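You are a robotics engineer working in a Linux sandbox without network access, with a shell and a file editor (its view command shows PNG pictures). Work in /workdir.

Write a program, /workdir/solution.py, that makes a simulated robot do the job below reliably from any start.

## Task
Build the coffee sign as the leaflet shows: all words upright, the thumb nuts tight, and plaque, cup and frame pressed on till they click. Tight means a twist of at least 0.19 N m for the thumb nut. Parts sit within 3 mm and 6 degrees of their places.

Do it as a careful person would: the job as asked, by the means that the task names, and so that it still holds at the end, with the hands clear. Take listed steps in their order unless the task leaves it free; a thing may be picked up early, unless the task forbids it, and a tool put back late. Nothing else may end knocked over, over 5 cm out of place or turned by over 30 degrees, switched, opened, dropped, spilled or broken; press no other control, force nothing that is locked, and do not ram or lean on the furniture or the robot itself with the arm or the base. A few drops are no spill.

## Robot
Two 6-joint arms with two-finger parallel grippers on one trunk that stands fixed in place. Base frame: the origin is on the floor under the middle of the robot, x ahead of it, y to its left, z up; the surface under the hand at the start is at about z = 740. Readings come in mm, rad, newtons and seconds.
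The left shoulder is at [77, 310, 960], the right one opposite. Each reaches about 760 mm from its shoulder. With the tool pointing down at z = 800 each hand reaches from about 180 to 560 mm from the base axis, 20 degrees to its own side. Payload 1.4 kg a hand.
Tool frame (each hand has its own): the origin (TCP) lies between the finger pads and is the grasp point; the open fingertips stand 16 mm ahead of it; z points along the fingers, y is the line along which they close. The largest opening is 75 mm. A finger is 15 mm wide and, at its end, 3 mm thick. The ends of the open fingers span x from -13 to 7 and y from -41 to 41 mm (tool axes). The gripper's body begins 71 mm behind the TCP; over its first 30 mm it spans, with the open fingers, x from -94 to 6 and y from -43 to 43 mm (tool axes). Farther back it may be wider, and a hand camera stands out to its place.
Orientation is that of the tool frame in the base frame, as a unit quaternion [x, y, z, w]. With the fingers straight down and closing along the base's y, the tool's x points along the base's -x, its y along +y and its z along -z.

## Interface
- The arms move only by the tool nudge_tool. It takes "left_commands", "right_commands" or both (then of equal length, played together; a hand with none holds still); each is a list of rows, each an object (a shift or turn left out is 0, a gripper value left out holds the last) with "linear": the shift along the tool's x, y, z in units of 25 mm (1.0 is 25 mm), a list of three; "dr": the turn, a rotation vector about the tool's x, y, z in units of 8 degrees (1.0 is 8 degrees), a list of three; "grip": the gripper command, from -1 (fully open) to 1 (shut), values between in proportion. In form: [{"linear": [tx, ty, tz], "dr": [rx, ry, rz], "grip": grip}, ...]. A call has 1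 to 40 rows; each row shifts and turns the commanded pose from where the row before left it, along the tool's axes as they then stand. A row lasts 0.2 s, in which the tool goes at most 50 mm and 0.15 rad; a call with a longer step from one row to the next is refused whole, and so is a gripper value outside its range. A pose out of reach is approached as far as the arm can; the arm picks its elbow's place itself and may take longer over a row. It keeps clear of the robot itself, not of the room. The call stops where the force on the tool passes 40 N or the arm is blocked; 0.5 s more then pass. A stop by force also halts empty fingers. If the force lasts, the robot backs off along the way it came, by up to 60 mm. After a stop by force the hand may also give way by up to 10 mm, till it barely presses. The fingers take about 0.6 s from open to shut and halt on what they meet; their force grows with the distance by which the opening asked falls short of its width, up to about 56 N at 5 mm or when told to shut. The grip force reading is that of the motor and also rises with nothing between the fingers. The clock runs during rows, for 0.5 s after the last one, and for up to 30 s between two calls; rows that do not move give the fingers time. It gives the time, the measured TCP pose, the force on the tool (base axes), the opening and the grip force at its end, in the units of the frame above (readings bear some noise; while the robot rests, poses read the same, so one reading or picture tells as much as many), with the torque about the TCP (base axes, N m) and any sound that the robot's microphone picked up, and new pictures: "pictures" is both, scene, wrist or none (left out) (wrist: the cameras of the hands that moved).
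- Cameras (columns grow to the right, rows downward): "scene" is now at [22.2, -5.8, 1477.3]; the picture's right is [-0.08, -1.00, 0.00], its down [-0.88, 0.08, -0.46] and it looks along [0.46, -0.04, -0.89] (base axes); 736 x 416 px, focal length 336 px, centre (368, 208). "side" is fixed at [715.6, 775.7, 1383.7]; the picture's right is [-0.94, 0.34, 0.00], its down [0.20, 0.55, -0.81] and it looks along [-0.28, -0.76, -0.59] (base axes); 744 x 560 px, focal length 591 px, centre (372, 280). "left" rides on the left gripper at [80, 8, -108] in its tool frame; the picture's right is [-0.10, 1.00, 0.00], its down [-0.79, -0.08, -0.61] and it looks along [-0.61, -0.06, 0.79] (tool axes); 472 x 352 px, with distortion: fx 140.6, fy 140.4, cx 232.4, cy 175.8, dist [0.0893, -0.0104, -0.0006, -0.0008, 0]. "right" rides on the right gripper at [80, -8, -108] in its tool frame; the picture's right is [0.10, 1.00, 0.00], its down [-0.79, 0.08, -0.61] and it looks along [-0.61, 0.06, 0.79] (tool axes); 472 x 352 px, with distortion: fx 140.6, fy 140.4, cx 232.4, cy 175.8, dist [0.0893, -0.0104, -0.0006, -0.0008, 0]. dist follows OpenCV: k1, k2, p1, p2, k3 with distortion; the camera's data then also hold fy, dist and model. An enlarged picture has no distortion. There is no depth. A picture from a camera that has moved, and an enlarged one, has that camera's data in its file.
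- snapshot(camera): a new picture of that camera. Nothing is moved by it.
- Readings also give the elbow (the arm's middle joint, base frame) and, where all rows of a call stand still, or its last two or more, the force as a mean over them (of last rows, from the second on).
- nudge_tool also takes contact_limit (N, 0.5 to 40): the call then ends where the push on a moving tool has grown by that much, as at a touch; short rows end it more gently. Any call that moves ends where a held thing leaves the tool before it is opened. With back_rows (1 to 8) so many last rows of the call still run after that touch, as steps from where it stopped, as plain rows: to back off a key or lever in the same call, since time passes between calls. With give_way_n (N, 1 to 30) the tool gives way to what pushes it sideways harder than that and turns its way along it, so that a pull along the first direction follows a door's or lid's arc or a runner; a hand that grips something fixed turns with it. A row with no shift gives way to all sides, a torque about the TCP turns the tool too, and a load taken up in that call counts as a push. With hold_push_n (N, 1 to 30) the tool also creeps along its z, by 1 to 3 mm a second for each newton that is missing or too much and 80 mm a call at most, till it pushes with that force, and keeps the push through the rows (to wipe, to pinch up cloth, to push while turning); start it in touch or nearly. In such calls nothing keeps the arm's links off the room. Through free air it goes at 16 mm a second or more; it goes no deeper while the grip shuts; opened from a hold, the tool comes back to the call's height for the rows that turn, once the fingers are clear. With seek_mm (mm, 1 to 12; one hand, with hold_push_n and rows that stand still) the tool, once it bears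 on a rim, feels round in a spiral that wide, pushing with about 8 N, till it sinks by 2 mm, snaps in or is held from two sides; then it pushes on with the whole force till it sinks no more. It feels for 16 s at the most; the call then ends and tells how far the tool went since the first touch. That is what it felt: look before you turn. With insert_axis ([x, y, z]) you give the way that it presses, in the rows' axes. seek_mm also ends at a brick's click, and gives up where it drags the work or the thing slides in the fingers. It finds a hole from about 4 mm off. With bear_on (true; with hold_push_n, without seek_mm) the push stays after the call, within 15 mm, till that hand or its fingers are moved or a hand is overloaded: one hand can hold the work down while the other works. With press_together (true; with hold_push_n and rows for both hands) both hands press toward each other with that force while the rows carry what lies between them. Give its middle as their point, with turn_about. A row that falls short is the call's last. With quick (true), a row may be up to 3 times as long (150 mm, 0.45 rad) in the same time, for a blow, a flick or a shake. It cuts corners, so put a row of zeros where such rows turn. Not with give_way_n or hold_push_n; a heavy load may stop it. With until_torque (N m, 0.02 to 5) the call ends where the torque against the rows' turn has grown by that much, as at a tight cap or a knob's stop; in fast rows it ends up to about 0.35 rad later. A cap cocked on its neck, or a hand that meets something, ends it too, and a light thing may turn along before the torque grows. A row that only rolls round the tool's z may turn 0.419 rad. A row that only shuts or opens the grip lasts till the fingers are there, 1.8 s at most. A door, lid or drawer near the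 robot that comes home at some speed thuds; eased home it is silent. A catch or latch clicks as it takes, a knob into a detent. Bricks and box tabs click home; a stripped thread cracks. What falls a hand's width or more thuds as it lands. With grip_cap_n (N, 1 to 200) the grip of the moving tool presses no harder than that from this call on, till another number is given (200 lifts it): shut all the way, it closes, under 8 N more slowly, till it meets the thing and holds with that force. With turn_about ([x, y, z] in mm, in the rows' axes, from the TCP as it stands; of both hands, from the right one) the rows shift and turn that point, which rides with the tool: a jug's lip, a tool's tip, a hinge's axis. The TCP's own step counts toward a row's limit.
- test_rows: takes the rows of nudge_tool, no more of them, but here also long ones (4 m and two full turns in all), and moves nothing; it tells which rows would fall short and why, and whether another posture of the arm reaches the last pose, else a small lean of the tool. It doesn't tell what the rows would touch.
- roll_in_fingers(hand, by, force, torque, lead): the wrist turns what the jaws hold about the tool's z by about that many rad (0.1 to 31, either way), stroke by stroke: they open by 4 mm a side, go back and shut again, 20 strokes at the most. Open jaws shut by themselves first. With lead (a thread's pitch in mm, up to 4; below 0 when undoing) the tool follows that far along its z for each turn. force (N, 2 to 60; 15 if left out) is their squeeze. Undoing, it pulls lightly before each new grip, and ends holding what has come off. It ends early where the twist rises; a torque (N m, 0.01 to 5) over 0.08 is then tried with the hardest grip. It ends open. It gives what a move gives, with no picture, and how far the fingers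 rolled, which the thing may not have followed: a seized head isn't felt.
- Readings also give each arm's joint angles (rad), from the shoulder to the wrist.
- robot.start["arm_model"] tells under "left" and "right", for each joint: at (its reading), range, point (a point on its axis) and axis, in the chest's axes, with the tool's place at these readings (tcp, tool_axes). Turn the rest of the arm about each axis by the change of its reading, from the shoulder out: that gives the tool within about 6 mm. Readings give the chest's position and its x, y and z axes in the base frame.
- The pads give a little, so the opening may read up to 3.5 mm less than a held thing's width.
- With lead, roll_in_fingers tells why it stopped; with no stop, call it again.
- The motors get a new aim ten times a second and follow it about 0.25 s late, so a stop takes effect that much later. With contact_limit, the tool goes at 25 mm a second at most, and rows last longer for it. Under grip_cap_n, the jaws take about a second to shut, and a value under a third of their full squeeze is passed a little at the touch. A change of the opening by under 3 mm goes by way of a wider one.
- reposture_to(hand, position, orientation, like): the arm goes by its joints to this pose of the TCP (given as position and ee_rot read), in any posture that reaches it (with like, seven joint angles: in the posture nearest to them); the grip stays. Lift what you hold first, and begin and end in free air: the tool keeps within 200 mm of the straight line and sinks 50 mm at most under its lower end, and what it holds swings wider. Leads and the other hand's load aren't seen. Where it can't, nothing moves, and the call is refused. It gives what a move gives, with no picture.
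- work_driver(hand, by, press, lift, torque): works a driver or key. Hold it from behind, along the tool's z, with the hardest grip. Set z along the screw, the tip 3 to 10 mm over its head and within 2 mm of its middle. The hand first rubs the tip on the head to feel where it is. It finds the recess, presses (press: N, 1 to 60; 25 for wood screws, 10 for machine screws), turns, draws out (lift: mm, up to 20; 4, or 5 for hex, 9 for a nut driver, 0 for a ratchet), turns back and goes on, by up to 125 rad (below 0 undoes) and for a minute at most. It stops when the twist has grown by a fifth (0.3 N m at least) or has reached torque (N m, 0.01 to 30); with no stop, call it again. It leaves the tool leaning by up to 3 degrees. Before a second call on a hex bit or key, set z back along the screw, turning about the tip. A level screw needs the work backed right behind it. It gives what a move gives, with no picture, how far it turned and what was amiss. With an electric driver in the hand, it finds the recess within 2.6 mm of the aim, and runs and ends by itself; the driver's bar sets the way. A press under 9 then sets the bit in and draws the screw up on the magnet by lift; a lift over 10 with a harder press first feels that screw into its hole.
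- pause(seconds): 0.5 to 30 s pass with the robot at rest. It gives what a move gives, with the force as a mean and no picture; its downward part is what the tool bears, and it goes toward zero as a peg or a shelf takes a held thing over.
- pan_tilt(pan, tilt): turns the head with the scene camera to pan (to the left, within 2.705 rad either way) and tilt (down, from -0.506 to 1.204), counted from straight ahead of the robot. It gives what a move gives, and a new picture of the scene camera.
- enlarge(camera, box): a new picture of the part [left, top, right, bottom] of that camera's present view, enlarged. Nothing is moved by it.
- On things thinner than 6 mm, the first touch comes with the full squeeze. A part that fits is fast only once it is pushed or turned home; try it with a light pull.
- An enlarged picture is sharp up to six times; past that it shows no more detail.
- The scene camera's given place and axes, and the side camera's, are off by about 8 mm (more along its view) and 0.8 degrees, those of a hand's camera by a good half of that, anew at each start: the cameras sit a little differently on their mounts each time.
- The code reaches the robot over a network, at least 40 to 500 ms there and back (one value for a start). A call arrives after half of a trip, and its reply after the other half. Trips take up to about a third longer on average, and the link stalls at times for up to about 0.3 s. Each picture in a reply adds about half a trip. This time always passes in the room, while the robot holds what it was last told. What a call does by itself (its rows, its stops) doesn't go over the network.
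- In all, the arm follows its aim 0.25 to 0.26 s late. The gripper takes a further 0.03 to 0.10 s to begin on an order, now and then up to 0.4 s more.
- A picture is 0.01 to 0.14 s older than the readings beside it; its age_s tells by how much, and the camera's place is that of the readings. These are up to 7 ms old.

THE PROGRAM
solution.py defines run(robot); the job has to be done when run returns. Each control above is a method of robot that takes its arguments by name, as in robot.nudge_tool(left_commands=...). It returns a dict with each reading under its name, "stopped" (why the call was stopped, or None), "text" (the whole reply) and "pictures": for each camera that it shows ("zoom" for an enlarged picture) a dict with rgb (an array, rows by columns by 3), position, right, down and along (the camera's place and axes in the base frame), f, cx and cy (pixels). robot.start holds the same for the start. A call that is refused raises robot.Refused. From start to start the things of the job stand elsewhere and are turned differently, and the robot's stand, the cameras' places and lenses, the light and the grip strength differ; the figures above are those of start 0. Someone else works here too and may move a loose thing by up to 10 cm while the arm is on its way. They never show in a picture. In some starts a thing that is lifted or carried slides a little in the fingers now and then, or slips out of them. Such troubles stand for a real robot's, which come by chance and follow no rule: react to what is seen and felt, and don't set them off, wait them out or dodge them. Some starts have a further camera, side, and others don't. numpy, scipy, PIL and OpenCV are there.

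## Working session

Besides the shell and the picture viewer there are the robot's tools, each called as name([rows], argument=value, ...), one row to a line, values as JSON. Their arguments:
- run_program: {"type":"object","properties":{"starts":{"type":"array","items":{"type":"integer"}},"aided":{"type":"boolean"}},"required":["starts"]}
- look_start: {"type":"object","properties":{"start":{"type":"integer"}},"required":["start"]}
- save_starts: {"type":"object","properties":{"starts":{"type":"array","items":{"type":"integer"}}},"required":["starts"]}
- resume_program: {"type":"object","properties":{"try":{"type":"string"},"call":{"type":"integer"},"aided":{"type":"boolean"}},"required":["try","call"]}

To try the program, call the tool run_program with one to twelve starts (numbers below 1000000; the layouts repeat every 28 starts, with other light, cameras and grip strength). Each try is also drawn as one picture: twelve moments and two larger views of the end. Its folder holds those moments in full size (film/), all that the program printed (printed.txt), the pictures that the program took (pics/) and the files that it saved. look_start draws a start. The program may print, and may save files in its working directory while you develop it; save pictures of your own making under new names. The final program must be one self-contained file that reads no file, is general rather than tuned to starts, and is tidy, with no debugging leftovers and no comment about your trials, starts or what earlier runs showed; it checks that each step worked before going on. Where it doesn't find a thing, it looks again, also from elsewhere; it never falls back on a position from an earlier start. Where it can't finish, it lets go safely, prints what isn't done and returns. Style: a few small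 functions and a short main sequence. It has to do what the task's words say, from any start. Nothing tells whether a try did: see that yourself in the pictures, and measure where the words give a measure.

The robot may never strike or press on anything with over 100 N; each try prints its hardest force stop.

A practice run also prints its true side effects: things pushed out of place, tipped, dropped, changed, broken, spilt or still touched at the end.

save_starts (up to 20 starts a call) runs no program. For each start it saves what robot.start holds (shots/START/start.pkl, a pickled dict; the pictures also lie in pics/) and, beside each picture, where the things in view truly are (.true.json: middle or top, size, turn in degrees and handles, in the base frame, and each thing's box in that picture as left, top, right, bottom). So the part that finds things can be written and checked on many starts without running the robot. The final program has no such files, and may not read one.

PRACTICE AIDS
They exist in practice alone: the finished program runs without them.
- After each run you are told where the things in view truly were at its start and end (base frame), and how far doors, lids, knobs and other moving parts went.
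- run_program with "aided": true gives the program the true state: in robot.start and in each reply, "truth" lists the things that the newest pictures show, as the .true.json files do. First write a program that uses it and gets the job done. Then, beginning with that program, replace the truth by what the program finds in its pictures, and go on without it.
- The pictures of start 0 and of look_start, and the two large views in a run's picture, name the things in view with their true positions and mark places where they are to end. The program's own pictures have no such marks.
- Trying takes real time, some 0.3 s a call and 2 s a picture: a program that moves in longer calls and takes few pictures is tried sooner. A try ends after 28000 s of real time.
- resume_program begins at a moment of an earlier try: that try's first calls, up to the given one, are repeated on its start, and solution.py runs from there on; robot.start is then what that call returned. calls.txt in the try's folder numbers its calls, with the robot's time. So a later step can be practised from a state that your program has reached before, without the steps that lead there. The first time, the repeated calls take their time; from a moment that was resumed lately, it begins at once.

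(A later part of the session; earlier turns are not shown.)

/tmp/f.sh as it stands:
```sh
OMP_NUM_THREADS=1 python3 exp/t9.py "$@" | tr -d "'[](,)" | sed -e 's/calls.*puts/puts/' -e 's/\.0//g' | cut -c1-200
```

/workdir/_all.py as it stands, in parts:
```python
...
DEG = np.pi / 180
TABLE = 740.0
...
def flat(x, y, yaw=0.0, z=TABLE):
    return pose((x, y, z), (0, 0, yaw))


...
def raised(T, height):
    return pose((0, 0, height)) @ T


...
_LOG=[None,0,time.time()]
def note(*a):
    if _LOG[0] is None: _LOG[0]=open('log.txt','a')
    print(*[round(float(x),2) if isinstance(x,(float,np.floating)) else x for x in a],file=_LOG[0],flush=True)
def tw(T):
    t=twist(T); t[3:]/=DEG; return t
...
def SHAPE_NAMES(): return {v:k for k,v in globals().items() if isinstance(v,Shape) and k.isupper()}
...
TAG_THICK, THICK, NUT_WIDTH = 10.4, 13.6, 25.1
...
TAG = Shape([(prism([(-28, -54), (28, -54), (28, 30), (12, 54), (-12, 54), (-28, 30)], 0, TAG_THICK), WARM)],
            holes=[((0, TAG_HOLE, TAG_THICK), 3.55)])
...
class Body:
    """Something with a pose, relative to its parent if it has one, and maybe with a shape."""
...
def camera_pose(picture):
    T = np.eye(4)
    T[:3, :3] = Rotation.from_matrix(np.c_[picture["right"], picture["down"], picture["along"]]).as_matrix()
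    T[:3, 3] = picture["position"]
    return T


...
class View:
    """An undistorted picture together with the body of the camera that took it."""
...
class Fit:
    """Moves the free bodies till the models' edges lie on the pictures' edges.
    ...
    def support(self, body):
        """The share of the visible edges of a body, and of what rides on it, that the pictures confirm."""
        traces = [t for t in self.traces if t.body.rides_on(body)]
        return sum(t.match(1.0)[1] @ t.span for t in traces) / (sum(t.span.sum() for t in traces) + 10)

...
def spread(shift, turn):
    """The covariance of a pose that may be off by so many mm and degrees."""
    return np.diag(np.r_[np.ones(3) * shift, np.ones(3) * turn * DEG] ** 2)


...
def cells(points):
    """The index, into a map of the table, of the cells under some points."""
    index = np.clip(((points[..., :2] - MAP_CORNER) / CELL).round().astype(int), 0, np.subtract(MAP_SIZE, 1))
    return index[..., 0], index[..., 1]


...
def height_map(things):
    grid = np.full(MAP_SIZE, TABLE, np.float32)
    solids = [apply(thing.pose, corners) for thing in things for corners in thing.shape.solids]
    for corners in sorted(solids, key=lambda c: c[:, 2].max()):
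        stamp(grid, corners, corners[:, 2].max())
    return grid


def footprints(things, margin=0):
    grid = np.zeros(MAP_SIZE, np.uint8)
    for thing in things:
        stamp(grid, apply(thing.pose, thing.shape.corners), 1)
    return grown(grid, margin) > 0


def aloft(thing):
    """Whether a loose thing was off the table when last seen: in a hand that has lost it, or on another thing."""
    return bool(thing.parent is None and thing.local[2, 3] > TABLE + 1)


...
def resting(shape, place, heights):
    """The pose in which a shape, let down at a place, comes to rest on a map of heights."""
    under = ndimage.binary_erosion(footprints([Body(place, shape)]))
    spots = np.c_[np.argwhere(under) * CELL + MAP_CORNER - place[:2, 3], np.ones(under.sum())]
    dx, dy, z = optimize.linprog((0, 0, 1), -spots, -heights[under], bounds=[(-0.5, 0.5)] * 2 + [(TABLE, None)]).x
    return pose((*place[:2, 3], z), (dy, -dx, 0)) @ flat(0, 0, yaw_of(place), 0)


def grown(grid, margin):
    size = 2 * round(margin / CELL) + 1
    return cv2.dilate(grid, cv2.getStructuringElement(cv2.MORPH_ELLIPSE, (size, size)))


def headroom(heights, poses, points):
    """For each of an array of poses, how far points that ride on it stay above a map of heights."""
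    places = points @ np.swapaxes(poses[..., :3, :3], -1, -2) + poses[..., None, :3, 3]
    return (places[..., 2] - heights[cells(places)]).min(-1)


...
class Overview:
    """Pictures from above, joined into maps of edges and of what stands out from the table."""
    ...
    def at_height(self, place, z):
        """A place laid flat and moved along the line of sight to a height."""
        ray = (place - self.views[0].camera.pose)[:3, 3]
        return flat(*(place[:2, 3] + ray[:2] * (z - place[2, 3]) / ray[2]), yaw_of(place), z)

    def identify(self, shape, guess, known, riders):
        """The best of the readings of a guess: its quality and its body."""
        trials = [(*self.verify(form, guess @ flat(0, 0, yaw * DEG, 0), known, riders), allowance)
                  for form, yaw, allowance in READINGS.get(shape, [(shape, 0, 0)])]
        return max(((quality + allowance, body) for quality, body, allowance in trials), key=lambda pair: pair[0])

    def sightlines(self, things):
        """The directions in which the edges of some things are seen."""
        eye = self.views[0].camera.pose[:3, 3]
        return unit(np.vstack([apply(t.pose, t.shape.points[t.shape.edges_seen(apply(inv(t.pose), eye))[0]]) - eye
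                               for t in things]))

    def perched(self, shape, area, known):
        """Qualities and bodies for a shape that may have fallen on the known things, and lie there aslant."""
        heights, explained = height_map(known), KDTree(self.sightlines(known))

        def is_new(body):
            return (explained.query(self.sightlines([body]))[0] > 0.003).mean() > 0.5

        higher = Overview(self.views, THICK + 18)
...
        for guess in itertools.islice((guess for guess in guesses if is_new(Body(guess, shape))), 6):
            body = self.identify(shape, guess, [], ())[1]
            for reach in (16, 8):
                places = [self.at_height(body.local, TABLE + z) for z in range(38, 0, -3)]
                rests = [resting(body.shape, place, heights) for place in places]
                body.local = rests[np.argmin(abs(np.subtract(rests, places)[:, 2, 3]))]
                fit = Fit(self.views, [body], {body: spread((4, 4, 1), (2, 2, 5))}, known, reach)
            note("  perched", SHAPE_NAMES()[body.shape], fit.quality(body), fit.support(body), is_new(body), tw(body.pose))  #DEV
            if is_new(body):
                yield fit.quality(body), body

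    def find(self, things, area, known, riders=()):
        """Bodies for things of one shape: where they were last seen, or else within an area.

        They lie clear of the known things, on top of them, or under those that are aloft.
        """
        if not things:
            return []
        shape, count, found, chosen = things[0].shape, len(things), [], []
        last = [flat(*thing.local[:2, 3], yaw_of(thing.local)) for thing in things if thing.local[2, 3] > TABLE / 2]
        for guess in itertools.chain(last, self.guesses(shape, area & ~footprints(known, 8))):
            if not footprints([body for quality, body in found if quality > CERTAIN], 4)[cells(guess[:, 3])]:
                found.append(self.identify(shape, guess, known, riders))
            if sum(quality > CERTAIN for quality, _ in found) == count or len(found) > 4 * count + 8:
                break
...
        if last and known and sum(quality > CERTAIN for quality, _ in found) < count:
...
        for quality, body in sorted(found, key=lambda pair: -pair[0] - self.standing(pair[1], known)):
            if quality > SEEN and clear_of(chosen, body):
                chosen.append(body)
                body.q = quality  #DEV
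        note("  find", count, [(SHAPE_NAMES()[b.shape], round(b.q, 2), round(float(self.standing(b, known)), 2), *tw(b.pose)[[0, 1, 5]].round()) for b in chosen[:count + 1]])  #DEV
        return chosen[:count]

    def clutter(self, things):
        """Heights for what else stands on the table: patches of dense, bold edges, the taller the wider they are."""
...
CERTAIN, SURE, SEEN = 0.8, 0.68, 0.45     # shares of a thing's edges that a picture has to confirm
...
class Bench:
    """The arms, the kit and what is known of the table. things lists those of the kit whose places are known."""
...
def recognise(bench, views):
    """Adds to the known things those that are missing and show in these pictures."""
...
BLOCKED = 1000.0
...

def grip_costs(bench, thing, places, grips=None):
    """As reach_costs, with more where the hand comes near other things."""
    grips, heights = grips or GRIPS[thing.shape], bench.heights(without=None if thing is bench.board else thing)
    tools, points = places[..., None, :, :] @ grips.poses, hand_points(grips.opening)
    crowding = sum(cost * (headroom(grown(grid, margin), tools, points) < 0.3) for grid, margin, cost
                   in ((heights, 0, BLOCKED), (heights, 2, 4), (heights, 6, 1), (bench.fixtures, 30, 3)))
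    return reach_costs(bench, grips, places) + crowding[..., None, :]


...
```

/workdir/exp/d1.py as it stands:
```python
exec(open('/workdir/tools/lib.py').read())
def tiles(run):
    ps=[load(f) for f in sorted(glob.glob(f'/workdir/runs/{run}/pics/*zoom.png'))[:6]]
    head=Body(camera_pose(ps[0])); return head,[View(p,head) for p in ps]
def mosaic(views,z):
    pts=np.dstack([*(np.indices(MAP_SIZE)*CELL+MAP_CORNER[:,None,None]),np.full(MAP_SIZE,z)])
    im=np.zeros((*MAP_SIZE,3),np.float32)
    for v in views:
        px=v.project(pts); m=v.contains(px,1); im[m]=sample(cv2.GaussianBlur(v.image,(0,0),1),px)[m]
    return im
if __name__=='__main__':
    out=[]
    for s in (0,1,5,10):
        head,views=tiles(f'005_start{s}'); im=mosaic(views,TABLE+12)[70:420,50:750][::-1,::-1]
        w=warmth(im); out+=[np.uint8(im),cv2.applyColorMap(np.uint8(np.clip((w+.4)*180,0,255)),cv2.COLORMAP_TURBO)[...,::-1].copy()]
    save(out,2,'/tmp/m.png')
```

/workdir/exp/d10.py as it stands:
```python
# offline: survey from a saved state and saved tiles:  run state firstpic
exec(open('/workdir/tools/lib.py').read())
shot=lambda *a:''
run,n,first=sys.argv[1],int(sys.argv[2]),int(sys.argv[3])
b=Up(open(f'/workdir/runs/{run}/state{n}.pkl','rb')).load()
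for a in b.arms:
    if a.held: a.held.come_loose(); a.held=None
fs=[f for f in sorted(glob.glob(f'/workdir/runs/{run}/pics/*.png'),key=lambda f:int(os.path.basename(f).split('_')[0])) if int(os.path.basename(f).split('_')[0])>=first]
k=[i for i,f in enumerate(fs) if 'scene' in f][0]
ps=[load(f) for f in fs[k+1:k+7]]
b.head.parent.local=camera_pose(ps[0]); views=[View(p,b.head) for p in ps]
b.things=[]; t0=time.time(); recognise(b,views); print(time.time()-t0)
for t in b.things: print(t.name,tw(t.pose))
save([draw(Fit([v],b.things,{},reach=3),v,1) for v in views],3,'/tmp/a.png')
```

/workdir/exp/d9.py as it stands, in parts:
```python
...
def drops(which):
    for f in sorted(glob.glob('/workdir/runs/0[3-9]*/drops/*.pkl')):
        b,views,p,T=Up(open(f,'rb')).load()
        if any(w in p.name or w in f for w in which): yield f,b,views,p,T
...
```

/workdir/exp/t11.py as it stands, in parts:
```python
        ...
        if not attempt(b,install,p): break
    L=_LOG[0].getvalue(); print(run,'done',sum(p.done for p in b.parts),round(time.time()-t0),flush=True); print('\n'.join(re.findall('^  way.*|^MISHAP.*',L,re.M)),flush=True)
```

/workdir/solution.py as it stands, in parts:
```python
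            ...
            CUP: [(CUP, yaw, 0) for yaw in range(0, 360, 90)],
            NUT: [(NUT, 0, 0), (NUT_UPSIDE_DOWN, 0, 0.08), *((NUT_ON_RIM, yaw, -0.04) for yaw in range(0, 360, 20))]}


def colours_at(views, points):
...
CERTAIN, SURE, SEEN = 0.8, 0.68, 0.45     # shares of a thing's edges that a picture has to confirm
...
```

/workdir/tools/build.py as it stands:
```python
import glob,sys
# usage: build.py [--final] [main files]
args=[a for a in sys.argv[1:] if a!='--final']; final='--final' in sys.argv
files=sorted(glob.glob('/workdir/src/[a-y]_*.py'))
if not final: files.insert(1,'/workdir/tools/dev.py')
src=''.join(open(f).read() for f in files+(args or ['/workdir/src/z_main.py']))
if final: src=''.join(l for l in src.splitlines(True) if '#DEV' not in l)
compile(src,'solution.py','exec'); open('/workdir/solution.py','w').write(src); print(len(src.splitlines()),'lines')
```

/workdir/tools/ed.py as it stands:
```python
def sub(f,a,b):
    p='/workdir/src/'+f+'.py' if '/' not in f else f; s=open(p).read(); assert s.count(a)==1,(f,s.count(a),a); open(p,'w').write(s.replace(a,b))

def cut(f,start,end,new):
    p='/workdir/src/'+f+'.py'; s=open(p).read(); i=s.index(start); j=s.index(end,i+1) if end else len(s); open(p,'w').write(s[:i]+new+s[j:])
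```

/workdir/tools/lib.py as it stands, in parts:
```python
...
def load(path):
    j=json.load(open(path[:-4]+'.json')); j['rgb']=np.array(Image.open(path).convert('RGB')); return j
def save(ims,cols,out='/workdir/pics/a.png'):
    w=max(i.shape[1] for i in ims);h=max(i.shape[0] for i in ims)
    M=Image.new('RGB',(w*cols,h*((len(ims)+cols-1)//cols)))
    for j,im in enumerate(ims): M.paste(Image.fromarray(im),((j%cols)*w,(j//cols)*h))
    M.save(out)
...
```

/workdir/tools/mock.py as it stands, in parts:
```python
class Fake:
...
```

```bash
cd /workdir && export OMP_NUM_THREADS=1 && python3 - <<'EOF'
exec(open('tools/ed.py').read())
cut('i_find','    def perched(','    def find(','''    def let_rest(self, level, heights, known):
        """Fits a body that was taken to be level anew, as it would rest on a map of heights. Returns as verify does."""
        body = Body(level.local, level.shape)
        for reach in (16, 8):
            places = [self.at_height(body.local, TABLE + z) for z in range(38, 0, -3)]
            rests = [resting(body.shape, place, heights) for place in places]
            body.local = rests[np.argmin(abs(np.subtract(rests, places)[:, 2, 3]))]
            fit = Fit(self.views, [body], {body: spread((4, 4, 1), (2, 2, 5))}, known, reach)
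        return fit.quality(body), body

    def perched(self, shape, area, known):
        """Qualities and bodies for a shape that may have fallen on the known things, on their pins or between them."""
        heights, explained = height_map(known), KDTree(self.sightlines(known))

        def is_new(body):
            return (explained.query(self.sightlines([body]))[0] > 0.003).mean() > 0.5

        higher = Overview(self.views, THICK + 18)
        guesses = (raised(guess, 18) for guess in higher.guesses(shape, area & footprints(known, 60)))
        for guess in itertools.islice((guess for guess in guesses if is_new(Body(guess, shape))), 6):
            level = self.identify(shape, guess, [], ())[1]
            for bed, handicap in ((heights, 0.1), (ndimage.grey_opening(heights, 6), 0.15)):
                quality, body = self.let_rest(level, bed, known)
                note("  perched", SHAPE_NAMES()[body.shape], quality, is_new(body), tw(body.pose))  #DEV
                if is_new(body):
                    yield quality - handicap, body

''')
EOF
(H=0 ONLY=2,8,14,44 python3 exp/d9.py q0 tag nut cup plaque rail &  H=1 ONLY=1,9,29,41,45 python3 exp/d9.py q1 tag nut cup plaque rail; wait)
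cat > exp/c6.py <<'EOF'
__name__='x'; exec(open('/workdir/exp/d1.py').read()); exec(open('/workdir/tools/mock.py').read())
import io; shot=lambda *a:''
run='045_start204'; _LOG[0]=io.StringIO(); b=Bench(Fake(204))
ps=[load(f'/workdir/runs/{run}/pics/{k:03d}_zoom.png') for k in range(5,11)]
b.head.parent.local=camera_pose(ps[0]); views=[View(p,b.head) for p in ps]; recognise(b,views); cl=Overview(views,0).clutter(b.things)
m=np.uint8(mosaic(views,TABLE))
for h,c in ((1,(255,0,0)),(40,(255,255,0)),(74,(0,255,0)),(110,(0,255,255))):
    k=cl>TABLE+h; m[k&~ndimage.binary_erosion(k)]=c
m[cells(np.array([367.,-287]))]=(255,0,255)
save([cv2.resize(m[100:380,50:400][::-1,::-1],None,fx=3,fy=3)],1,'/tmp/a.png')
for f in glob.glob('/workdir/shots/8/pics/*scene*.true.json'):
    for t in json.load(open(f))['things']:
        if t['centre'][1]<-300: print(t)
EOF
python3 exp/c6.py | cut -c1-200
```

```text
1 start0/drops/436 FF tag z 773.0 tilt 22 | ('TAG', array([ 1.,  0., -1.]), 22) [0.78, 0.54, 0.5] missing [] 31
2 start1/drops/149 FF tag z 767.0 tilt 12 | None [0.44, 0.44, 0.36] missing [] 45
9 start10/drops/480 FF nut z 772.0 tilt 0 | ('NUT', array([ 1.,  1., -1.]), 1) [0.88, 0.88, 0.67] missing [] 33
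8 start10/drops/320 EE tag z 770.0 tilt 0 | ('TAG', array([ 1., -0., -0.]), 0) [0.92, 0.92, 0.45] missing [] 27
29 start2/drops/784 plaque z 769.0 tilt 16 | ('PLAQUE', array([-1., -0., -0.]), 16) [0.98, 0.98, 0.66] missing [] 25
14 start12/drops/185 FF tag z 778.0 tilt 15 | ('TAG', array([ 0., -0., -0.]), 13) [0.72, 0.6, 0.58] missing [] 45
41 start7/drops/458 EE nut z 772.0 tilt 0 | ('NUT', array([-1., -0., -1.]), 2) [0.9, 0.9, 0.64] missing [] 37
44 start7/drops/712 lower rail z 759.0 tilt 11 | ('LONG_RAIL', array([-0.,  0., -1.]), 18) [0.88, 0.88, 0.6] missing [] 35
45 start7/drops/97 CO tag z 759.0 tilt 31 | ('TAG', array([ 0., -0.,  1.]), 31) [0.96, 0.95, 0.26] missing [] 26
{'name': 'cup ornament', 'centre': [347.0, -326.0, 747.0], 'size': [46.0, 26.0, 14.0], 'yaw': 63.0, 'tilt': 0, 'foot_top_z': [740.0, 754.0], 'box': [456, 266, 474, 279]}
{'name': 'partition wall', 'centre': [331.0, -443.0, 783.0], 'size': [89.0, 6.0, 70.0], 'yaw': -90.0, 'tilt': 0, 'foot_top_z': [748.0, 818.0], 'box': [492, 261, 531, 275]}
{'name': 'end wall', 'centre': [386.0, -443.0, 787.0], 'size': [89.0, 6.0, 78.0], 'yaw': -90.0, 'tilt': 0, 'foot_top_z': [748.0, 826.0], 'box': [485, 243, 523, 258]}
```

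View /tmp/a.png

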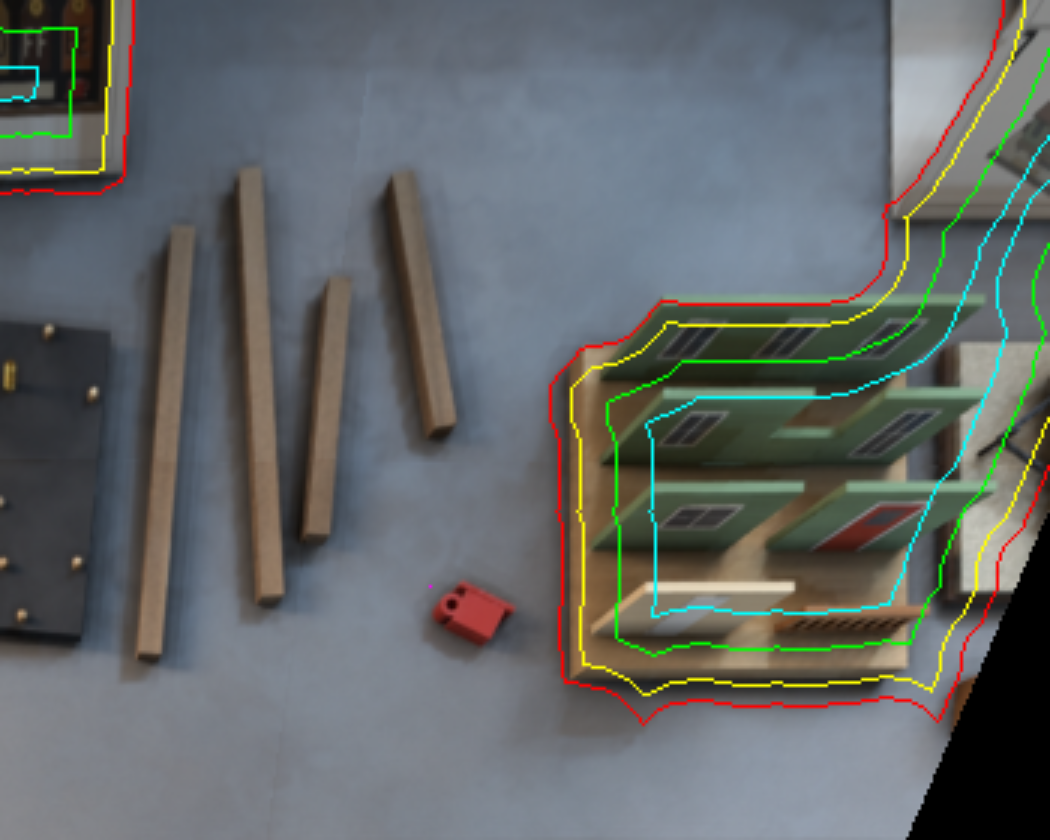

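```bash
cd /workdir && export OMP_NUM_THREADS=1 && grep "perched TAG" /tmp/d9_2q0.txt | head -6; grep -n "DEV" src/*.py | grep -i "put\|lay\|stopover\|reach" | cut -c1-220; sed -i "s/'^  way.\*|^MISHAP.\*'/os.environ.get('R','^  way.*|^MISHAP.*')/" exp/t11.py; R='^reach cup.*|^put.*|^lay.*|^MISHAP.*|^.*stopover.*' python3 exp/t11.py 045_start204 & sleep 3; python3 - <<'EOF'
exec(open('tools/ed.py').read())
import glob
f=[f for f in glob.glob('/workdir/src/*.py') if 'def grip_costs' in open(f).read()][0]
sub(f,'''    crowding = sum(cost * (headroom(grown(grid, margin), tools, points) < 0.3) for grid, margin, cost
                   in ((heights, 0, BLOCKED), (heights, 2, 4), (heights, 6, 1), (bench.fixtures, 30, 3)))
''','''    fines = (heights, 0, BLOCKED), (heights, 2, 4), (heights, 6, 1), (bench.fixtures, 22, 5), (bench.fixtures, 32, 3)
    crowding = sum(cost * (headroom(grown(grid, margin), tools, points) < 0.3) for grid, margin, cost in fines)
''')
EOF
R='^reach cup.*|^put.*|^lay.*|^MISHAP.*|^.*stopover.*' python3 exp/t11.py 045_start204 > /tmp/b.txt; wait; echo NEW; cat /tmp/b.txt
```

```text
  perched TAG 0.31 True [ 417.23 -173.55  770.62    7.26  -26.43   85.79]
  perched TAG 0.36 True [ 421.71 -182.19  760.12  -11.54    7.21   91.2 ]
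  perched TAG 0.25 True [ 437.51 -199.33  769.17  -12.97   -1.96  -22.47]
  perched TAG 0.26 True [ 441.33 -200.9   764.25   -4.83   -0.19  -26.57]
  perched TAG 0.26 True [ 408.61 -176.09  770.31   -0.55  -22.54   74.48]
  perched TAG 0.25 True [ 407.83 -181.82  759.61   -8.84    8.02   73.9 ]
src/p_act.py:8:    note("reach", thing.name, arm.hand, tw(thing.pose)[[0, 1, 5]], grip[:2, 3], np.arcsin(grip[2, 0]) / DEG)  #DEV
src/p_act.py:98:    note("put", arm.held.name, tw(spot)[[0, 1, 5]])  #DEV
src/p_act.py:205:            note(" stopover", total)  #DEV
045_start204 done 12 15
 stopover 3.0
reach cup right [ 343.49 -328.48   63.  ] [ 1. -2.] 0.0
put cup [ 352. -256.  -90.]
reach cup right [ 352. -256.  -90.] [-1. -2.] 0.0
reach cup left [376.18 -10.3  -96.  ] [1. 0.] 0.0
 stopover 8.27
put lower rail [304. 128.  90.]
 stopover 0.32
put left rail [304. 112. -90.]
NEW
045_start204 done 12 17
 stopover 4.84
 stopover 6.0
reach cup right [ 343.49 -328.48   63.  ] [ 1. -2.] 0.0
put cup [ 352. -256.  -90.]
reach cup right [ 352. -256.  -90.] [-1. -2.] 0.0
reach cup left [376.18 -10.3  -96.  ] [1. 0.] 0.0
 stopover 8.27
put lower rail [304. 128.  90.]
 stopover 0.32
put left rail [304. 112. -90.]
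```

```bash
cd /workdir && export OMP_NUM_THREADS=1 && cat > exp/d15.py <<'EOF'
import sys; sys.argv=['x']; __name__='x'
exec(open('/workdir/exp/d9.py').read())
for k,(f,b,views,p,T) in enumerate(drops(['tag','nut','cup','plaque','rail'])):
    if k==2: break
known=[b.board]+[q for q in b.parts if q is not p]; H=height_map(known); H2=ndimage.grey_opening(H,6)
o=Overview(views)
for g in (flat(420,-180,88*DEG,758),flat(404,-174,78*DEG,758),flat(420,-187,79*DEG,761)):
  b0=o.identify(TAG,g,[],())[1]; print(tw(b0.local))
  for heights in (H,H2):
   for reaches in ((16,8),(28,16,8)):
    body=Body(b0.local,TAG)
    for reach in reaches:
        places=[o.at_height(body.local,TABLE+z) for z in range(38,0,-3)]
        rests=[resting(TAG,place,heights) for place in places]
        body.local=rests[np.argmin(abs(np.subtract(rests,places)[:,2,3]))]; r=tw(body.local)
        fit=Fit(views,[body],{body:spread((4,4,1),(2,2,5))},known,reach)
    print('  ',heights is H,reaches,tw(body.local),round(fit.quality(body),2),round(fit.support(body),2))
EOF
python3 exp/d15.py & W=find python3 exp/d13.py 045_start209 4:0 112:0 219:1:f 366:2:f | cut -c1-190; wait
```

```text
[ 430.73 -185.13  740.      0.      0.     89.18]
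   True (16, 8) [ 414.97 -173.45  770.03   13.25  -27.92   82.87] 0.29 0.4
   True (28, 16, 8) [ 416.97 -173.6   770.78    7.91  -26.97   85.57] 0.31 0.41
   False (16, 8) [ 421.18 -182.34  759.88   -9.6     7.     91.04] 0.35 0.42
   False (28, 16, 8) [ 420.69 -187.65  761.04  -10.64    6.32   78.03] 0.73 0.76
[ 414.38 -176.75  740.      0.      0.     80.17]
   True (16, 8) [ 406.25 -171.75  769.51   24.03  -22.61   76.03] 0.31 0.45
   True (28, 16, 8) [ 415.24 -173.41  770.67   10.47  -24.6    84.38] 0.31 0.41
   False (16, 8) [ 404.75 -174.23  758.81   -8.13    5.89   81.32] 0.27 0.38
   False (28, 16, 8) [ 421.66 -182.41  760.02  -11.05    6.74   91.21] 0.36 0.42
[ 429.96 -191.02  740.      0.      0.     77.9 ]
   True (16, 8) [ 414.96 -183.26  770.17    0.44   -3.24   78.57] 0.55 0.64
   True (28, 16, 8) [ 420.69 -187.65  761.04  -10.64    6.31   78.03] 0.73 0.76
   False (16, 8) [ 420.69 -187.65  761.04  -10.64    6.32   78.03] 0.73 0.76
   False (28, 16, 8) [ 420.69 -187.65  761.04  -10.64    6.32   78.03] 0.73 0.76
== 4 13 s missing []
  find 1 [('BOARD', 0.81, 0.48, 507.0, -78.0, -95.0)]
  find 3 [('TAG', 0.88, 0.63, 506.0, 119.0, -93.0), ('TAG', 0.83, 0.66, 496.0, 212.0, -88.0), ('TAG', 0.78, 0.64, 420.0, 321.0, 118.0), ('TAG', 0.52, 0.4, 797.0, -102.0, -5.0)]
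  tags [[0.0, -0.51, -0.09], [0.0, -0.25, 0.35], [0.0, 0.93, 0.08]]
  find 2 [('LONG_RAIL', 0.78, 0.58, 489.0, -322.0, 3.0), ('LONG_RAIL', 0.71, 0.58, 416.0, -261.0, 2.0), ('LONG_RAIL', 0.47, 0.62, 475.0, -308.0, 3.0)]
  find 1 [('PLAQUE', 0.97, 0.63, 293.0, 97.0, 96.0)]
  find 2 [('SHORT_RAIL', 0.93, 0.57, 366.0, -459.0, 26.0), ('SHORT_RAIL', 0.78, 0.57, 483.0, -388.0, 176.0), ('SHORT_RAIL', 0.53, 0.64, 356.0, -448.0, 26.0)]
  find 1 [('CUP', 0.8, 0.65, 331.0, -71.0, 13.0), ('CUP', 0.61, 0.41, 787.0, -117.0, -17.0)]
  find 3 [('NUT', 0.9, 0.63, 382.0, 206.0, -2.0), ('NUT', 0.92, 0.6, 329.0, -214.0, 5.0), ('NUT', 0.83, 0.63, 400.0, 158.0, -0.0)]
CO tag [505.27 118.36 740.     0.     0.   -92.92] 0.16000000000000003
FF tag [419.92 320.16 740.     0.     0.   117.65] 0.0
EE tag [495.77 210.71 740.    -0.     0.   -87.7 ] 0.0
== 112 27 s missing []
  find 1 [('BOARD', 0.79, 0.49, 436.0, -74.0, -93.0)]
  find 3 [('TAG', 0.87, 0.63, 506.0, 118.0, -93.0), ('TAG', 0.82, 0.65, 497.0, 211.0, -88.0), ('TAG', 0.76, 0.65, 421.0, 321.0, 118.0)]
  tags [[0.0, -0.48, -0.09], [0.0, -0.26, 0.35], [0.0, 0.95, 0.1]]
  find 2 [('LONG_RAIL', 0.76, 0.57, 488.0, -323.0, 3.0), ('LONG_RAIL', 0.71, 0.57, 416.0, -262.0, 2.0)]
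  find 1 [('PLAQUE', 0.97, 0.6, 294.0, 97.0, 96.0)]
  find 2 [('SHORT_RAIL', 0.93, 0.57, 365.0, -460.0, 26.0), ('SHORT_RAIL', 0.79, 0.57, 482.0, -389.0, 176.0), ('SHORT_RAIL', 0.58, 0.63, 355.0, -448.0, 26.0)]
  find 1 [('CUP', 0.86, 0.59, 303.0, -334.0, 90.0)]
  find 3 [('NUT', 0.89, 0.63, 382.0, 206.0, -3.0), ('NUT', 0.83, 0.63, 401.0, 158.0, -1.0), ('NUT', 0.91, 0.53, 351.0, -398.0, 97.0)]
CO tag [505.86 118.5  740.     0.    -0.   -92.96] 0.16000000000000003
FF tag [420.98 320.44 740.     0.     0.   117.49] 0.0
EE tag [496.55 210.87 740.     0.    -0.   -87.82] 0.0
== 219 32 s missing []
  find 1 [('BOARD', 0.86, 0.45, 436.0, -74.0, -93.0)]
  find 1 [('TAG', 0.73, 0.53, 448.0, 291.0, -7.0)]
  find 1 [('TAG', 0.76, 0.67, 497.0, 211.0, -88.0)]
  tags [[0.0, 0.86, -0.01], [0.0, -0.28, 0.35]]
  find 2 [('LONG_RAIL', 0.75, 0.58, 487.0, -323.0, 3.0), ('LONG_RAIL', 0.72, 0.57, 415.0, -262.0, 2.0)]
  find 1 [('PLAQUE', 0.97, 0.59, 294.0, 98.0, 96.0)]
  find 2 [('SHORT_RAIL', 0.94, 0.57, 364.0, -459.0, 26.0), ('SHORT_RAIL', 0.78, 0.57, 482.0, -389.0, 176.0), ('SHORT_RAIL', 0.55, 0.63, 354.0, -448.0, 26.0)]
  find 1 [('CUP', 0.85, 0.59, 302.0, -333.0, 90.0)]
  find 3 [('NUT', 0.9, 0.62, 383.0, 206.0, -3.0), ('NUT', 0.83, 0.64, 401.0, 158.0, -1.0), ('NUT', 0.91, 0.53, 351.0, -398.0, 97.0)]
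FF tag [448.24 290.63 740.     0.    -0.    -7.06] 0.0
EE tag [497.2  211.06 740.    -0.    -0.   -87.82] 0.0
== 366 20 s missing []
  find 1 [('BOARD', 0.9, 0.41, 437.0, -74.0, -93.0)]
  find 1 [('TAG', 0.83, 0.68, 499.0, 208.0, -85.0)]
  tags [[0.0, -0.28, 0.37]]
  find 2 [('LONG_RAIL', 0.78, 0.58, 487.0, -322.0, 3.0), ('LONG_RAIL', 0.71, 0.57, 415.0, -261.0, 2.0), ('LONG_RAIL', 0.49, 0.6, 473.0, -308.0, 3.0)]
  find 1 [('PLAQUE', 0.97, 0.6, 295.0, 98.0, 96.0)]
  find 2 [('SHORT_RAIL', 0.94, 0.57, 363.0, -459.0, 25.0), ('SHORT_RAIL', 0.79, 0.57, 481.0, -389.0, 176.0), ('SHORT_RAIL', 0.55, 0.63, 353.0, -447.0, 26.0)]
  find 1 [('CUP', 0.86, 0.6, 301.0, -332.0, 90.0)]
  find 3 [('NUT', 0.9, 0.64, 384.0, 207.0, -3.0), ('NUT', 0.83, 0.63, 402.0, 158.0, -2.0), ('NUT', 0.91, 0.53, 350.0, -397.0, 96.0)]
EE tag [499.25 208.28 740.     0.    -0.   -85.22] 2.7487418461837853e-05
```

```bash
cd /workdir && export OMP_NUM_THREADS=1 && python3 - <<'EOF'
exec(open('tools/ed.py').read())
sub('i_find','for reach in (16, 8):','for reach in (28, 16, 8):')
sub('i_find','''        if last and known and sum(quality > CERTAIN for quality, _ in found) < count:
''','''        enough = CERTAIN if aloft(things[0]) else SURE
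        if last and known and sum(quality > enough for quality, _ in found) < count:
''')
sub('i_find','found += [(quality - 0.1, body) for quality, body in self.perched(shape, area, known)]','found += self.perched(shape, area, known)')
EOF
(H=0 ONLY=0,2,4,8,14,16,20,22,34,44,46 timeout 400 python3 exp/d9.py q0 tag nut cup plaque rail &  H=1 ONLY=1,3,7,9,15,21,27,29,41,45,47,49 timeout 400 python3 exp/d9.py q1 tag nut cup plaque rail; wait) | sort -n
```

```text
0 start0/drops/111 CO tag z 753.0 tilt 8 | ('TAG', array([ 1.,  0., -0.]), 8) [0.83, 0.83, 0.41] missing [] 26
1 start0/drops/436 FF tag z 773.0 tilt 22 | ('TAG', array([ 1.,  0., -1.]), 22) [0.78, 0.54, 0.49] missing [] 21
2 start1/drops/149 FF tag z 767.0 tilt 12 | ('TAG', array([ 1.,  0., -1.]), 11) [0.73, 0.73, 0.35] missing [] 38
3 start1/drops/74 CO tag z 775.0 tilt 15 | ('TAG', array([ 0., -1.,  1.]), 15) [0.96, 0.96, 0.44] missing [] 38
4 start10/drops/1131 lower rail z 772.0 tilt 0 | ('LONG_RAIL', array([134., -26., -25.]), 0) [0.75, 0.75, 0.61] missing [] 29
7 start10/drops/254 FF tag z 772.0 tilt 13 | ('TAG', array([ 6.,  0., -9.]), 16) [0.87, 0.87, 0.87] missing [] 19
8 start10/drops/320 EE tag z 770.0 tilt 0 | ('TAG', array([ 1., -0., -0.]), 0) [0.92, 0.92, 0.44] missing [] 22
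9 start10/drops/480 FF nut z 772.0 tilt 0 | ('NUT', array([ 1.,  1., -1.]), 1) [0.88, 0.88, 0.68] missing [] 24
14 start12/drops/185 FF tag z 778.0 tilt 15 | ('TAG', array([ 0., -0., -0.]), 13) [0.72, 0.59, 0.45] missing [] 33
15 start12/drops/2582 left rail z 771.0 tilt 98 | ('SHORT_RAIL', array([ 2.,  0., -4.]), 9) [0.82, 0.82, 0.78] missing [] 11
16 start12/drops/275 EE tag z 764.0 tilt 20 | ('TAG', array([ 1., -1., -1.]), 20) [0.91, 0.91, 0.43] missing [] 26
20 start12/drops/94 CO tag z 765.0 tilt 6 | ('TAG', array([ 1., -0.,  1.]), 6) [0.98, 0.97, 0.31] missing [] 33
21 start2/drops/116 CO tag z 765.0 tilt 11 | ('TAG', array([-1.,  0.,  0.]), 11) [0.97, 0.97, 0.51] missing [] 23
22 start2/drops/176 FF tag z 766.0 tilt 14 | ('TAG', array([ 0.,  1., -0.]), 13) [0.79, 0.79, 0.79] missing [] 20
27 start2/drops/640 EE nut z 761.0 tilt 0 | ('NUT', array([-0.,  1., -0.]), 0) [0.86, 0.86, 0.65] missing [] 24
29 start2/drops/784 plaque z 769.0 tilt 16 | ('PLAQUE', array([-1., -0., -0.]), 15) [0.98, 0.98, 0.66] missing [] 24
34 start5/drops/306 FF tag z 771.0 tilt 12 | ('TAG', array([-0.,  0., -1.]), 13) [0.96, 0.89, 0.89] missing ['plaque'] 33
41 start7/drops/458 EE nut z 772.0 tilt 0 | ('NUT', array([-1., -0., -1.]), 2) [0.9, 0.9, 0.63] missing [] 28
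44 start7/drops/712 lower rail z 759.0 tilt 11 | ('LONG_RAIL', array([-0.,  0., -1.]), 18) [0.89, 0.89, 0.89] missing [] 41
45 start7/drops/97 CO tag z 759.0 tilt 31 | ('TAG', array([ 0., -0.,  1.]), 31) [0.96, 0.95, 0.36] missing [] 22
46 start8/drops/116 FF tag z 769.0 tilt 8 | ('TAG', array([ 1., -0., -1.]), 8) [0.79, 0.79, 0.58] missing [] 26
47 start8/drops/1466 lower rail z 776.0 tilt 90 | ('LONG_RAIL', array([ 1.,  1., -4.]), 2) [0.88, 0.88, 0.88] missing [] 41
49 start8/drops/175 EE tag z 770.0 tilt 22 | ('TAG', array([-0., -0.,  0.]), 23) [0.96, 0.95, 0.53] missing [] 27
```

```bash
cd /workdir && export OMP_NUM_THREADS=1 && (W="find 1 [('TAG" python3 exp/d13.py 045_start206 4:0:c 114:0:c 195:1:c 219:1:f 257:1 298:1:f 342:1 2>&1 | grep -v head > /tmp/b.txt &  python3 exp/d10.py 043_start176 124 150 2>&1 | grep -E "^EE tag|^CO nut|Error"; W="NUT" python3 exp/d13.py 045_start210 4:0 593:4:f | grep -v perched | cut -c1-170; wait); cat /tmp/b.txt
```

```text
EE tag [522.16 369.38 749.68 -15.15 -12.14 -78.49]
CO nut [360.14 337.77 740.     0.    -0.     3.66]
== 4 27 s missing []
  tags [[0.0, 0.09, 0.32], [0.0, -0.73, -0.09], [0.0, 0.95, -0.13]]
  find 3 [('NUT', 0.88, 0.64, 440.0, 274.0, 12.0), ('NUT', 0.85, 0.66, 366.0, 222.0, 2.0), ('NUT', 0.76, 0.63, 669.0, 355.0, 28.0), ('NUT_ON_RIM', 0.69, 0.49, 813.0, -13.
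CO tag [ 434.82  407.09  740.      0.      0.   -143.93] 0.0
FF tag [619.96 433.25 740.    -0.    -0.   -96.74] 1.3456
EE tag [573.3  296.59 740.    -0.    -0.   -94.76] 0.6044444444444445
== 593 26 s missing []
  find 1 [('NUT', 0.92, 0.65, 464.0, 281.0, 2.0)]
  find 1 [('NUT', 0.77, 0.64, 671.0, 356.0, 28.0)]
== 219 15 s missing []
  find 1 [('TAG', 0.68, 0.48, 523.0, 385.0, 100.0)]
  find 1 [('TAG', 0.86, 0.48, 549.0, 361.0, -106.0)]
  tags [[0.0, 0.72, -0.1], [0.0, -0.43, 0.13]]
FF tag [523.2  385.42 750.49  -0.7    0.15 100.27] 0.16000000000000003
EE tag [ 549.34  361.24  740.      0.     -0.   -105.91] 1005.16
== 257 13 s missing []
  find 1 [('TAG', 0.69, 0.48, 523.0, 385.0, 100.0)]
  find 1 [('TAG', 0.85, 0.49, 549.0, 361.0, -106.0)]
  tags [[0.0, 0.71, -0.1], [0.0, -0.44, 0.13]]
FF tag [522.92 385.32 750.51  -0.69   0.12 100.32] 0.16000000000000003
EE tag [ 549.16  361.16  740.     -0.     -0.   -105.89] 1005.16
== 298 15 s missing []
  find 1 [('TAG', 0.47, 0.49, 542.0, 305.0, 1.0)]
  find 1 [('TAG', 0.86, 0.67, 549.0, 361.0, -106.0)]
  tags [[0.0, 0.84, -0.12], [0.0, -0.49, 0.13]]
FF tag [542.11 305.08 747.62   7.18  -1.98   0.9 ] 0.0
EE tag [ 548.8   361.23  740.      0.     -0.   -105.67] 4.123377777777778
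== 342 17 s missing ['FF tag']
  find 1 [('TAG', 0.74, 0.61, 549.0, 360.0, -106.0)]
  tags [[0.0, -0.01, 0.08]]
EE tag [ 548.94  360.23  740.      0.     -0.   -105.91] 0.16000000000000003
```

```bash
cd /workdir && export OMP_NUM_THREADS=1 && python3 - <<'EOF'
exec(open('tools/ed.py').read())
sub('i_find','def let_rest(self, level, heights, known):','def let_rest(self, level, heights, known, reaches):')
sub('i_find','"""Fits a body that was taken to be level anew, as it would rest on a map of heights. Returns as verify does."""','"""Fits a body anew, as it would rest on a map of heights. Returns how well it fits, and the new body."""')
sub('i_find','for reach in (28, 16, 8):','for reach in reaches:')
cut('i_find','            for bed, handicap in','    def find(','''            quality, body = self.let_rest(level, heights, known, (16, 8))
            if quality - ASLANT < SEEN:
                quality, body = self.let_rest(level, ndimage.grey_opening(heights, 6), known, (28, 16, 8))
            note("  perched", SHAPE_NAMES()[body.shape], quality, is_new(body), tw(body.pose))  #DEV
            if is_new(body):
                yield quality - ASLANT, body

''')
sub('i_find','''for yaw in range(0, 360, 20))]}
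''','''for yaw in range(0, 360, 20))]}
ASLANT = 0.08       # how much better a shape has to fit if it is free to tilt
''')
EOF
(H=0 ONLY=2 python3 exp/d9.py q0 tag nut cup plaque rail; python3 exp/d10.py 043_start176 124 150 2>&1 | grep -E "^EE tag|^.. nut|Error"; sh /tmp/f.sh 12 3 ) & (H=1 ONLY=7 python3 exp/d9.py q1 tag nut cup plaque rail;  W="find 1 [('TAG" python3 exp/d13.py 045_start206 4:0:c 114:0:c 195:1:c 219:1:f 298:1:f 342:1 2>&1 | grep -v head > /tmp/b.txt; sh /tmp/f.sh 17 ); wait; cat /tmp/b.txt
python3 tools/build.py --final; awk 'length>120' solution.py; grep -nE "DEV|note\(" solution.py; python3 -m pyflakes solution.py 2>&1 | head; diff bak/final_045.py solution.py
```

```text
7 start10/drops/254 FF tag z 772.0 tilt 13 | ('TAG', array([-1., -0.,  2.]), 14) [0.78, 0.78, 0.77] missing [] 12
2 start1/drops/149 FF tag z 767.0 tilt 12 | ('TAG', array([ 1.,  0., -1.]), 11) [0.73, 0.35, 0.33] missing [] 33
EE tag [521.73 367.85 750.33 -12.3   -7.18 -76.12]
CO nut [508.88 346.42 740.     0.     0.   117.74]
FF nut [360.22 337.6  740.     0.    -0.     3.66]
EE nut [296.88 275.75 740.     0.    -0.    55.54]
17 done 12 puts EE nut cup  EE tag left rail drag  lean -44 l 120 -37 r 180 -10 r 180 -10 22
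12 done 12 puts plaque  plaque  EE nut cup  drag rake 644.54 347.76 758.51 24 599.54 346.97 758.51 lean -37 l 210 -10 r 150 -29 r 210 -10 29
3 done 12 puts CO nut cup  plaque  EE nut drag  lean -44 l 120 -29 r 210 -10 r 180 0 24
== 219 10 s missing []
  find 1 [('TAG', 0.7, 0.48, 523.0, 385.0, 100.0)]
  find 1 [('TAG', 0.86, 0.48, 549.0, 361.0, -106.0)]
  tags [[0.0, 0.72, -0.1], [0.0, -0.43, 0.13]]
FF tag [523.2  385.42 750.49  -0.7    0.15 100.27] 0.16000000000000003
EE tag [ 549.34  361.24  740.      0.     -0.   -105.91] 1005.16
== 298 11 s missing []
  find 1 [('TAG', 0.5, 0.49, 542.0, 305.0, 1.0)]
  find 1 [('TAG', 0.86, 0.67, 549.0, 361.0, -106.0)]
  tags [[0.0, 0.84, -0.12], [0.0, -0.49, 0.13]]
FF tag [542.43 305.14 747.66   7.15  -1.97   0.81] 0.0
EE tag [ 549.23  361.3   740.      0.     -0.   -105.74] 4.123377777777778
== 342 12 s missing []
  find 1 [('TAG', 0.46, 0.48, 542.0, 300.0, -0.0)]
  find 1 [('TAG', 0.85, 0.67, 549.0, 360.0, -106.0)]
  tags [[0.0, 0.86, -0.11], [0.0, -0.5, 0.13]]
FF tag [541.59 299.97 746.95   6.83  -1.73  -0.12] 0.0
EE tag [ 549.38  360.34  740.      0.     -0.   -105.98] 4.123377777777778
1718 lines
python3.13: No module named pyflakes
746a747,751
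> def aloft(thing):
>     """Whether a loose thing was off the table when last seen: in a hand that has lost it, or on another thing."""
>     return bool(thing.parent is None and thing.local[2, 3] > TABLE + 1)
> 
> 
776a782
> ASLANT = 0.08       # how much better a shape has to fit if it is free to tilt
864,865c870,881
<     def perched(self, shape, known):
<         """Qualities and bodies for a shape that may have fallen on the known things, and lie there aslant."""
---
>     def let_rest(self, level, heights, known, reaches):
>         """Fits a body anew, as it would rest on a map of heights. Returns how well it fits, and the new body."""
>         body = Body(level.local, level.shape)
>         for reach in reaches:
>             places = [self.at_height(body.local, TABLE + z) for z in range(38, 0, -3)]
>             rests = [resting(body.shape, place, heights) for place in places]
>             body.local = rests[np.argmin(abs(np.subtract(rests, places)[:, 2, 3]))]
>             fit = Fit(self.views, [body], {body: spread((4, 4, 1), (2, 2, 5))}, known, reach)
>         return fit.quality(body), body
> 
>     def perched(self, shape, area, known):
>         """Qualities and bodies for a shape that may have fallen on the known things, on their pins or between them."""
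872c888
<         guesses = (raised(guess, 18) for guess in higher.guesses(shape, footprints(known, 30)))
---
>         guesses = (raised(guess, 18) for guess in higher.guesses(shape, area & footprints(known, 60)))
874,879c890,893
<             body = self.identify(shape, guess, [], ())[1]
<             for reach in (16, 8):
<                 places = [self.at_height(body.local, TABLE + z) for z in range(38, 0, -3)]
<                 rests = [resting(body.shape, place, heights) for place in places]
<                 body.local = rests[np.argmin(abs(np.subtract(rests, places)[:, 2, 3]))]
<                 quality = Fit(self.views, [body], {body: spread((4, 4, 1), (2, 2, 5))}, known, reach).quality(body)
---
>             level = self.identify(shape, guess, [], ())[1]
>             quality, body = self.let_rest(level, heights, known, (16, 8))
>             if quality - ASLANT < SEEN:
>                 quality, body = self.let_rest(level, ndimage.grey_opening(heights, 6), known, (28, 16, 8))
881c895
<                 yield quality, body
---
>                 yield quality - ASLANT, body
883c897
<     def find(self, things, area, known, expected, riders):
---
>     def find(self, things, area, known, riders=()):
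886c900
<         They lie clear of the known things, or on top of these or of those that are expected but not yet found.
---
>         They lie clear of the known things, on top of them, or under those that are aloft.
887a902,903
>         if not things:
>             return []
895,897c911,914
<         found = [(quality, body) for quality, body in found if clear_of(known, body)]
<         if last and known and sum(quality > CERTAIN for quality, _ in found) < count:
<             found += [(quality - 0.12, body) for quality, body in self.perched(shape, known + expected)]
---
>         found = [(quality, body) for quality, body in found if clear_of(itertools.filterfalse(aloft, known), body)]
>         enough = CERTAIN if aloft(things[0]) else SURE
>         if last and known and sum(quality > enough for quality, _ in found) < count:
>             found += self.perched(shape, area, known)
926,927c943,946
<         colours = colours_at(views, apply(body.pose, face))[0]
<         light, (red, green, _) = lightness(colours), np.median(colours, (0, 1)) + 1
---
>         points = apply(body.pose, face)
>         covered = footprints([other for other in bodies if aloft(other) > aloft(body)], 8)[cells(points)]
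>         colours = colours_at(views, points)[0][~covered | covered.all()]
>         light, (red, green, _) = lightness(colours), np.median(colours, 0) + 1
1096c1115,1116
<         found = overview.find(missing, area, bench.things, expected, riders) if missing else []
---
>         found = overview.find([thing for thing in missing if aloft(thing)], area, bench.things + expected)
>         found += overview.find([thing for thing in missing if not aloft(thing)], area, bench.things + found, riders)
1166,1167c1186,1187
<     crowding = sum(cost * (headroom(grown(grid, margin), tools, points) < 0.3) for grid, margin, cost
<                    in ((heights, 0, BLOCKED), (heights, 2, 4), (heights, 6, 1), (bench.fixtures, 30, 3)))
---
>     fines = (heights, 0, BLOCKED), (heights, 2, 4), (heights, 6, 1), (bench.fixtures, 22, 5), (bench.fixtures, 32, 3)
>     crowding = sum(cost * (headroom(grown(grid, margin), tools, points) < 0.3) for grid, margin, cost in fines)
```

```bash
cd /workdir && cp solution.py bak/final_046.py && cp -r src bak/src_046 && python3 -c "import solution"
```

```text
(no output)
```

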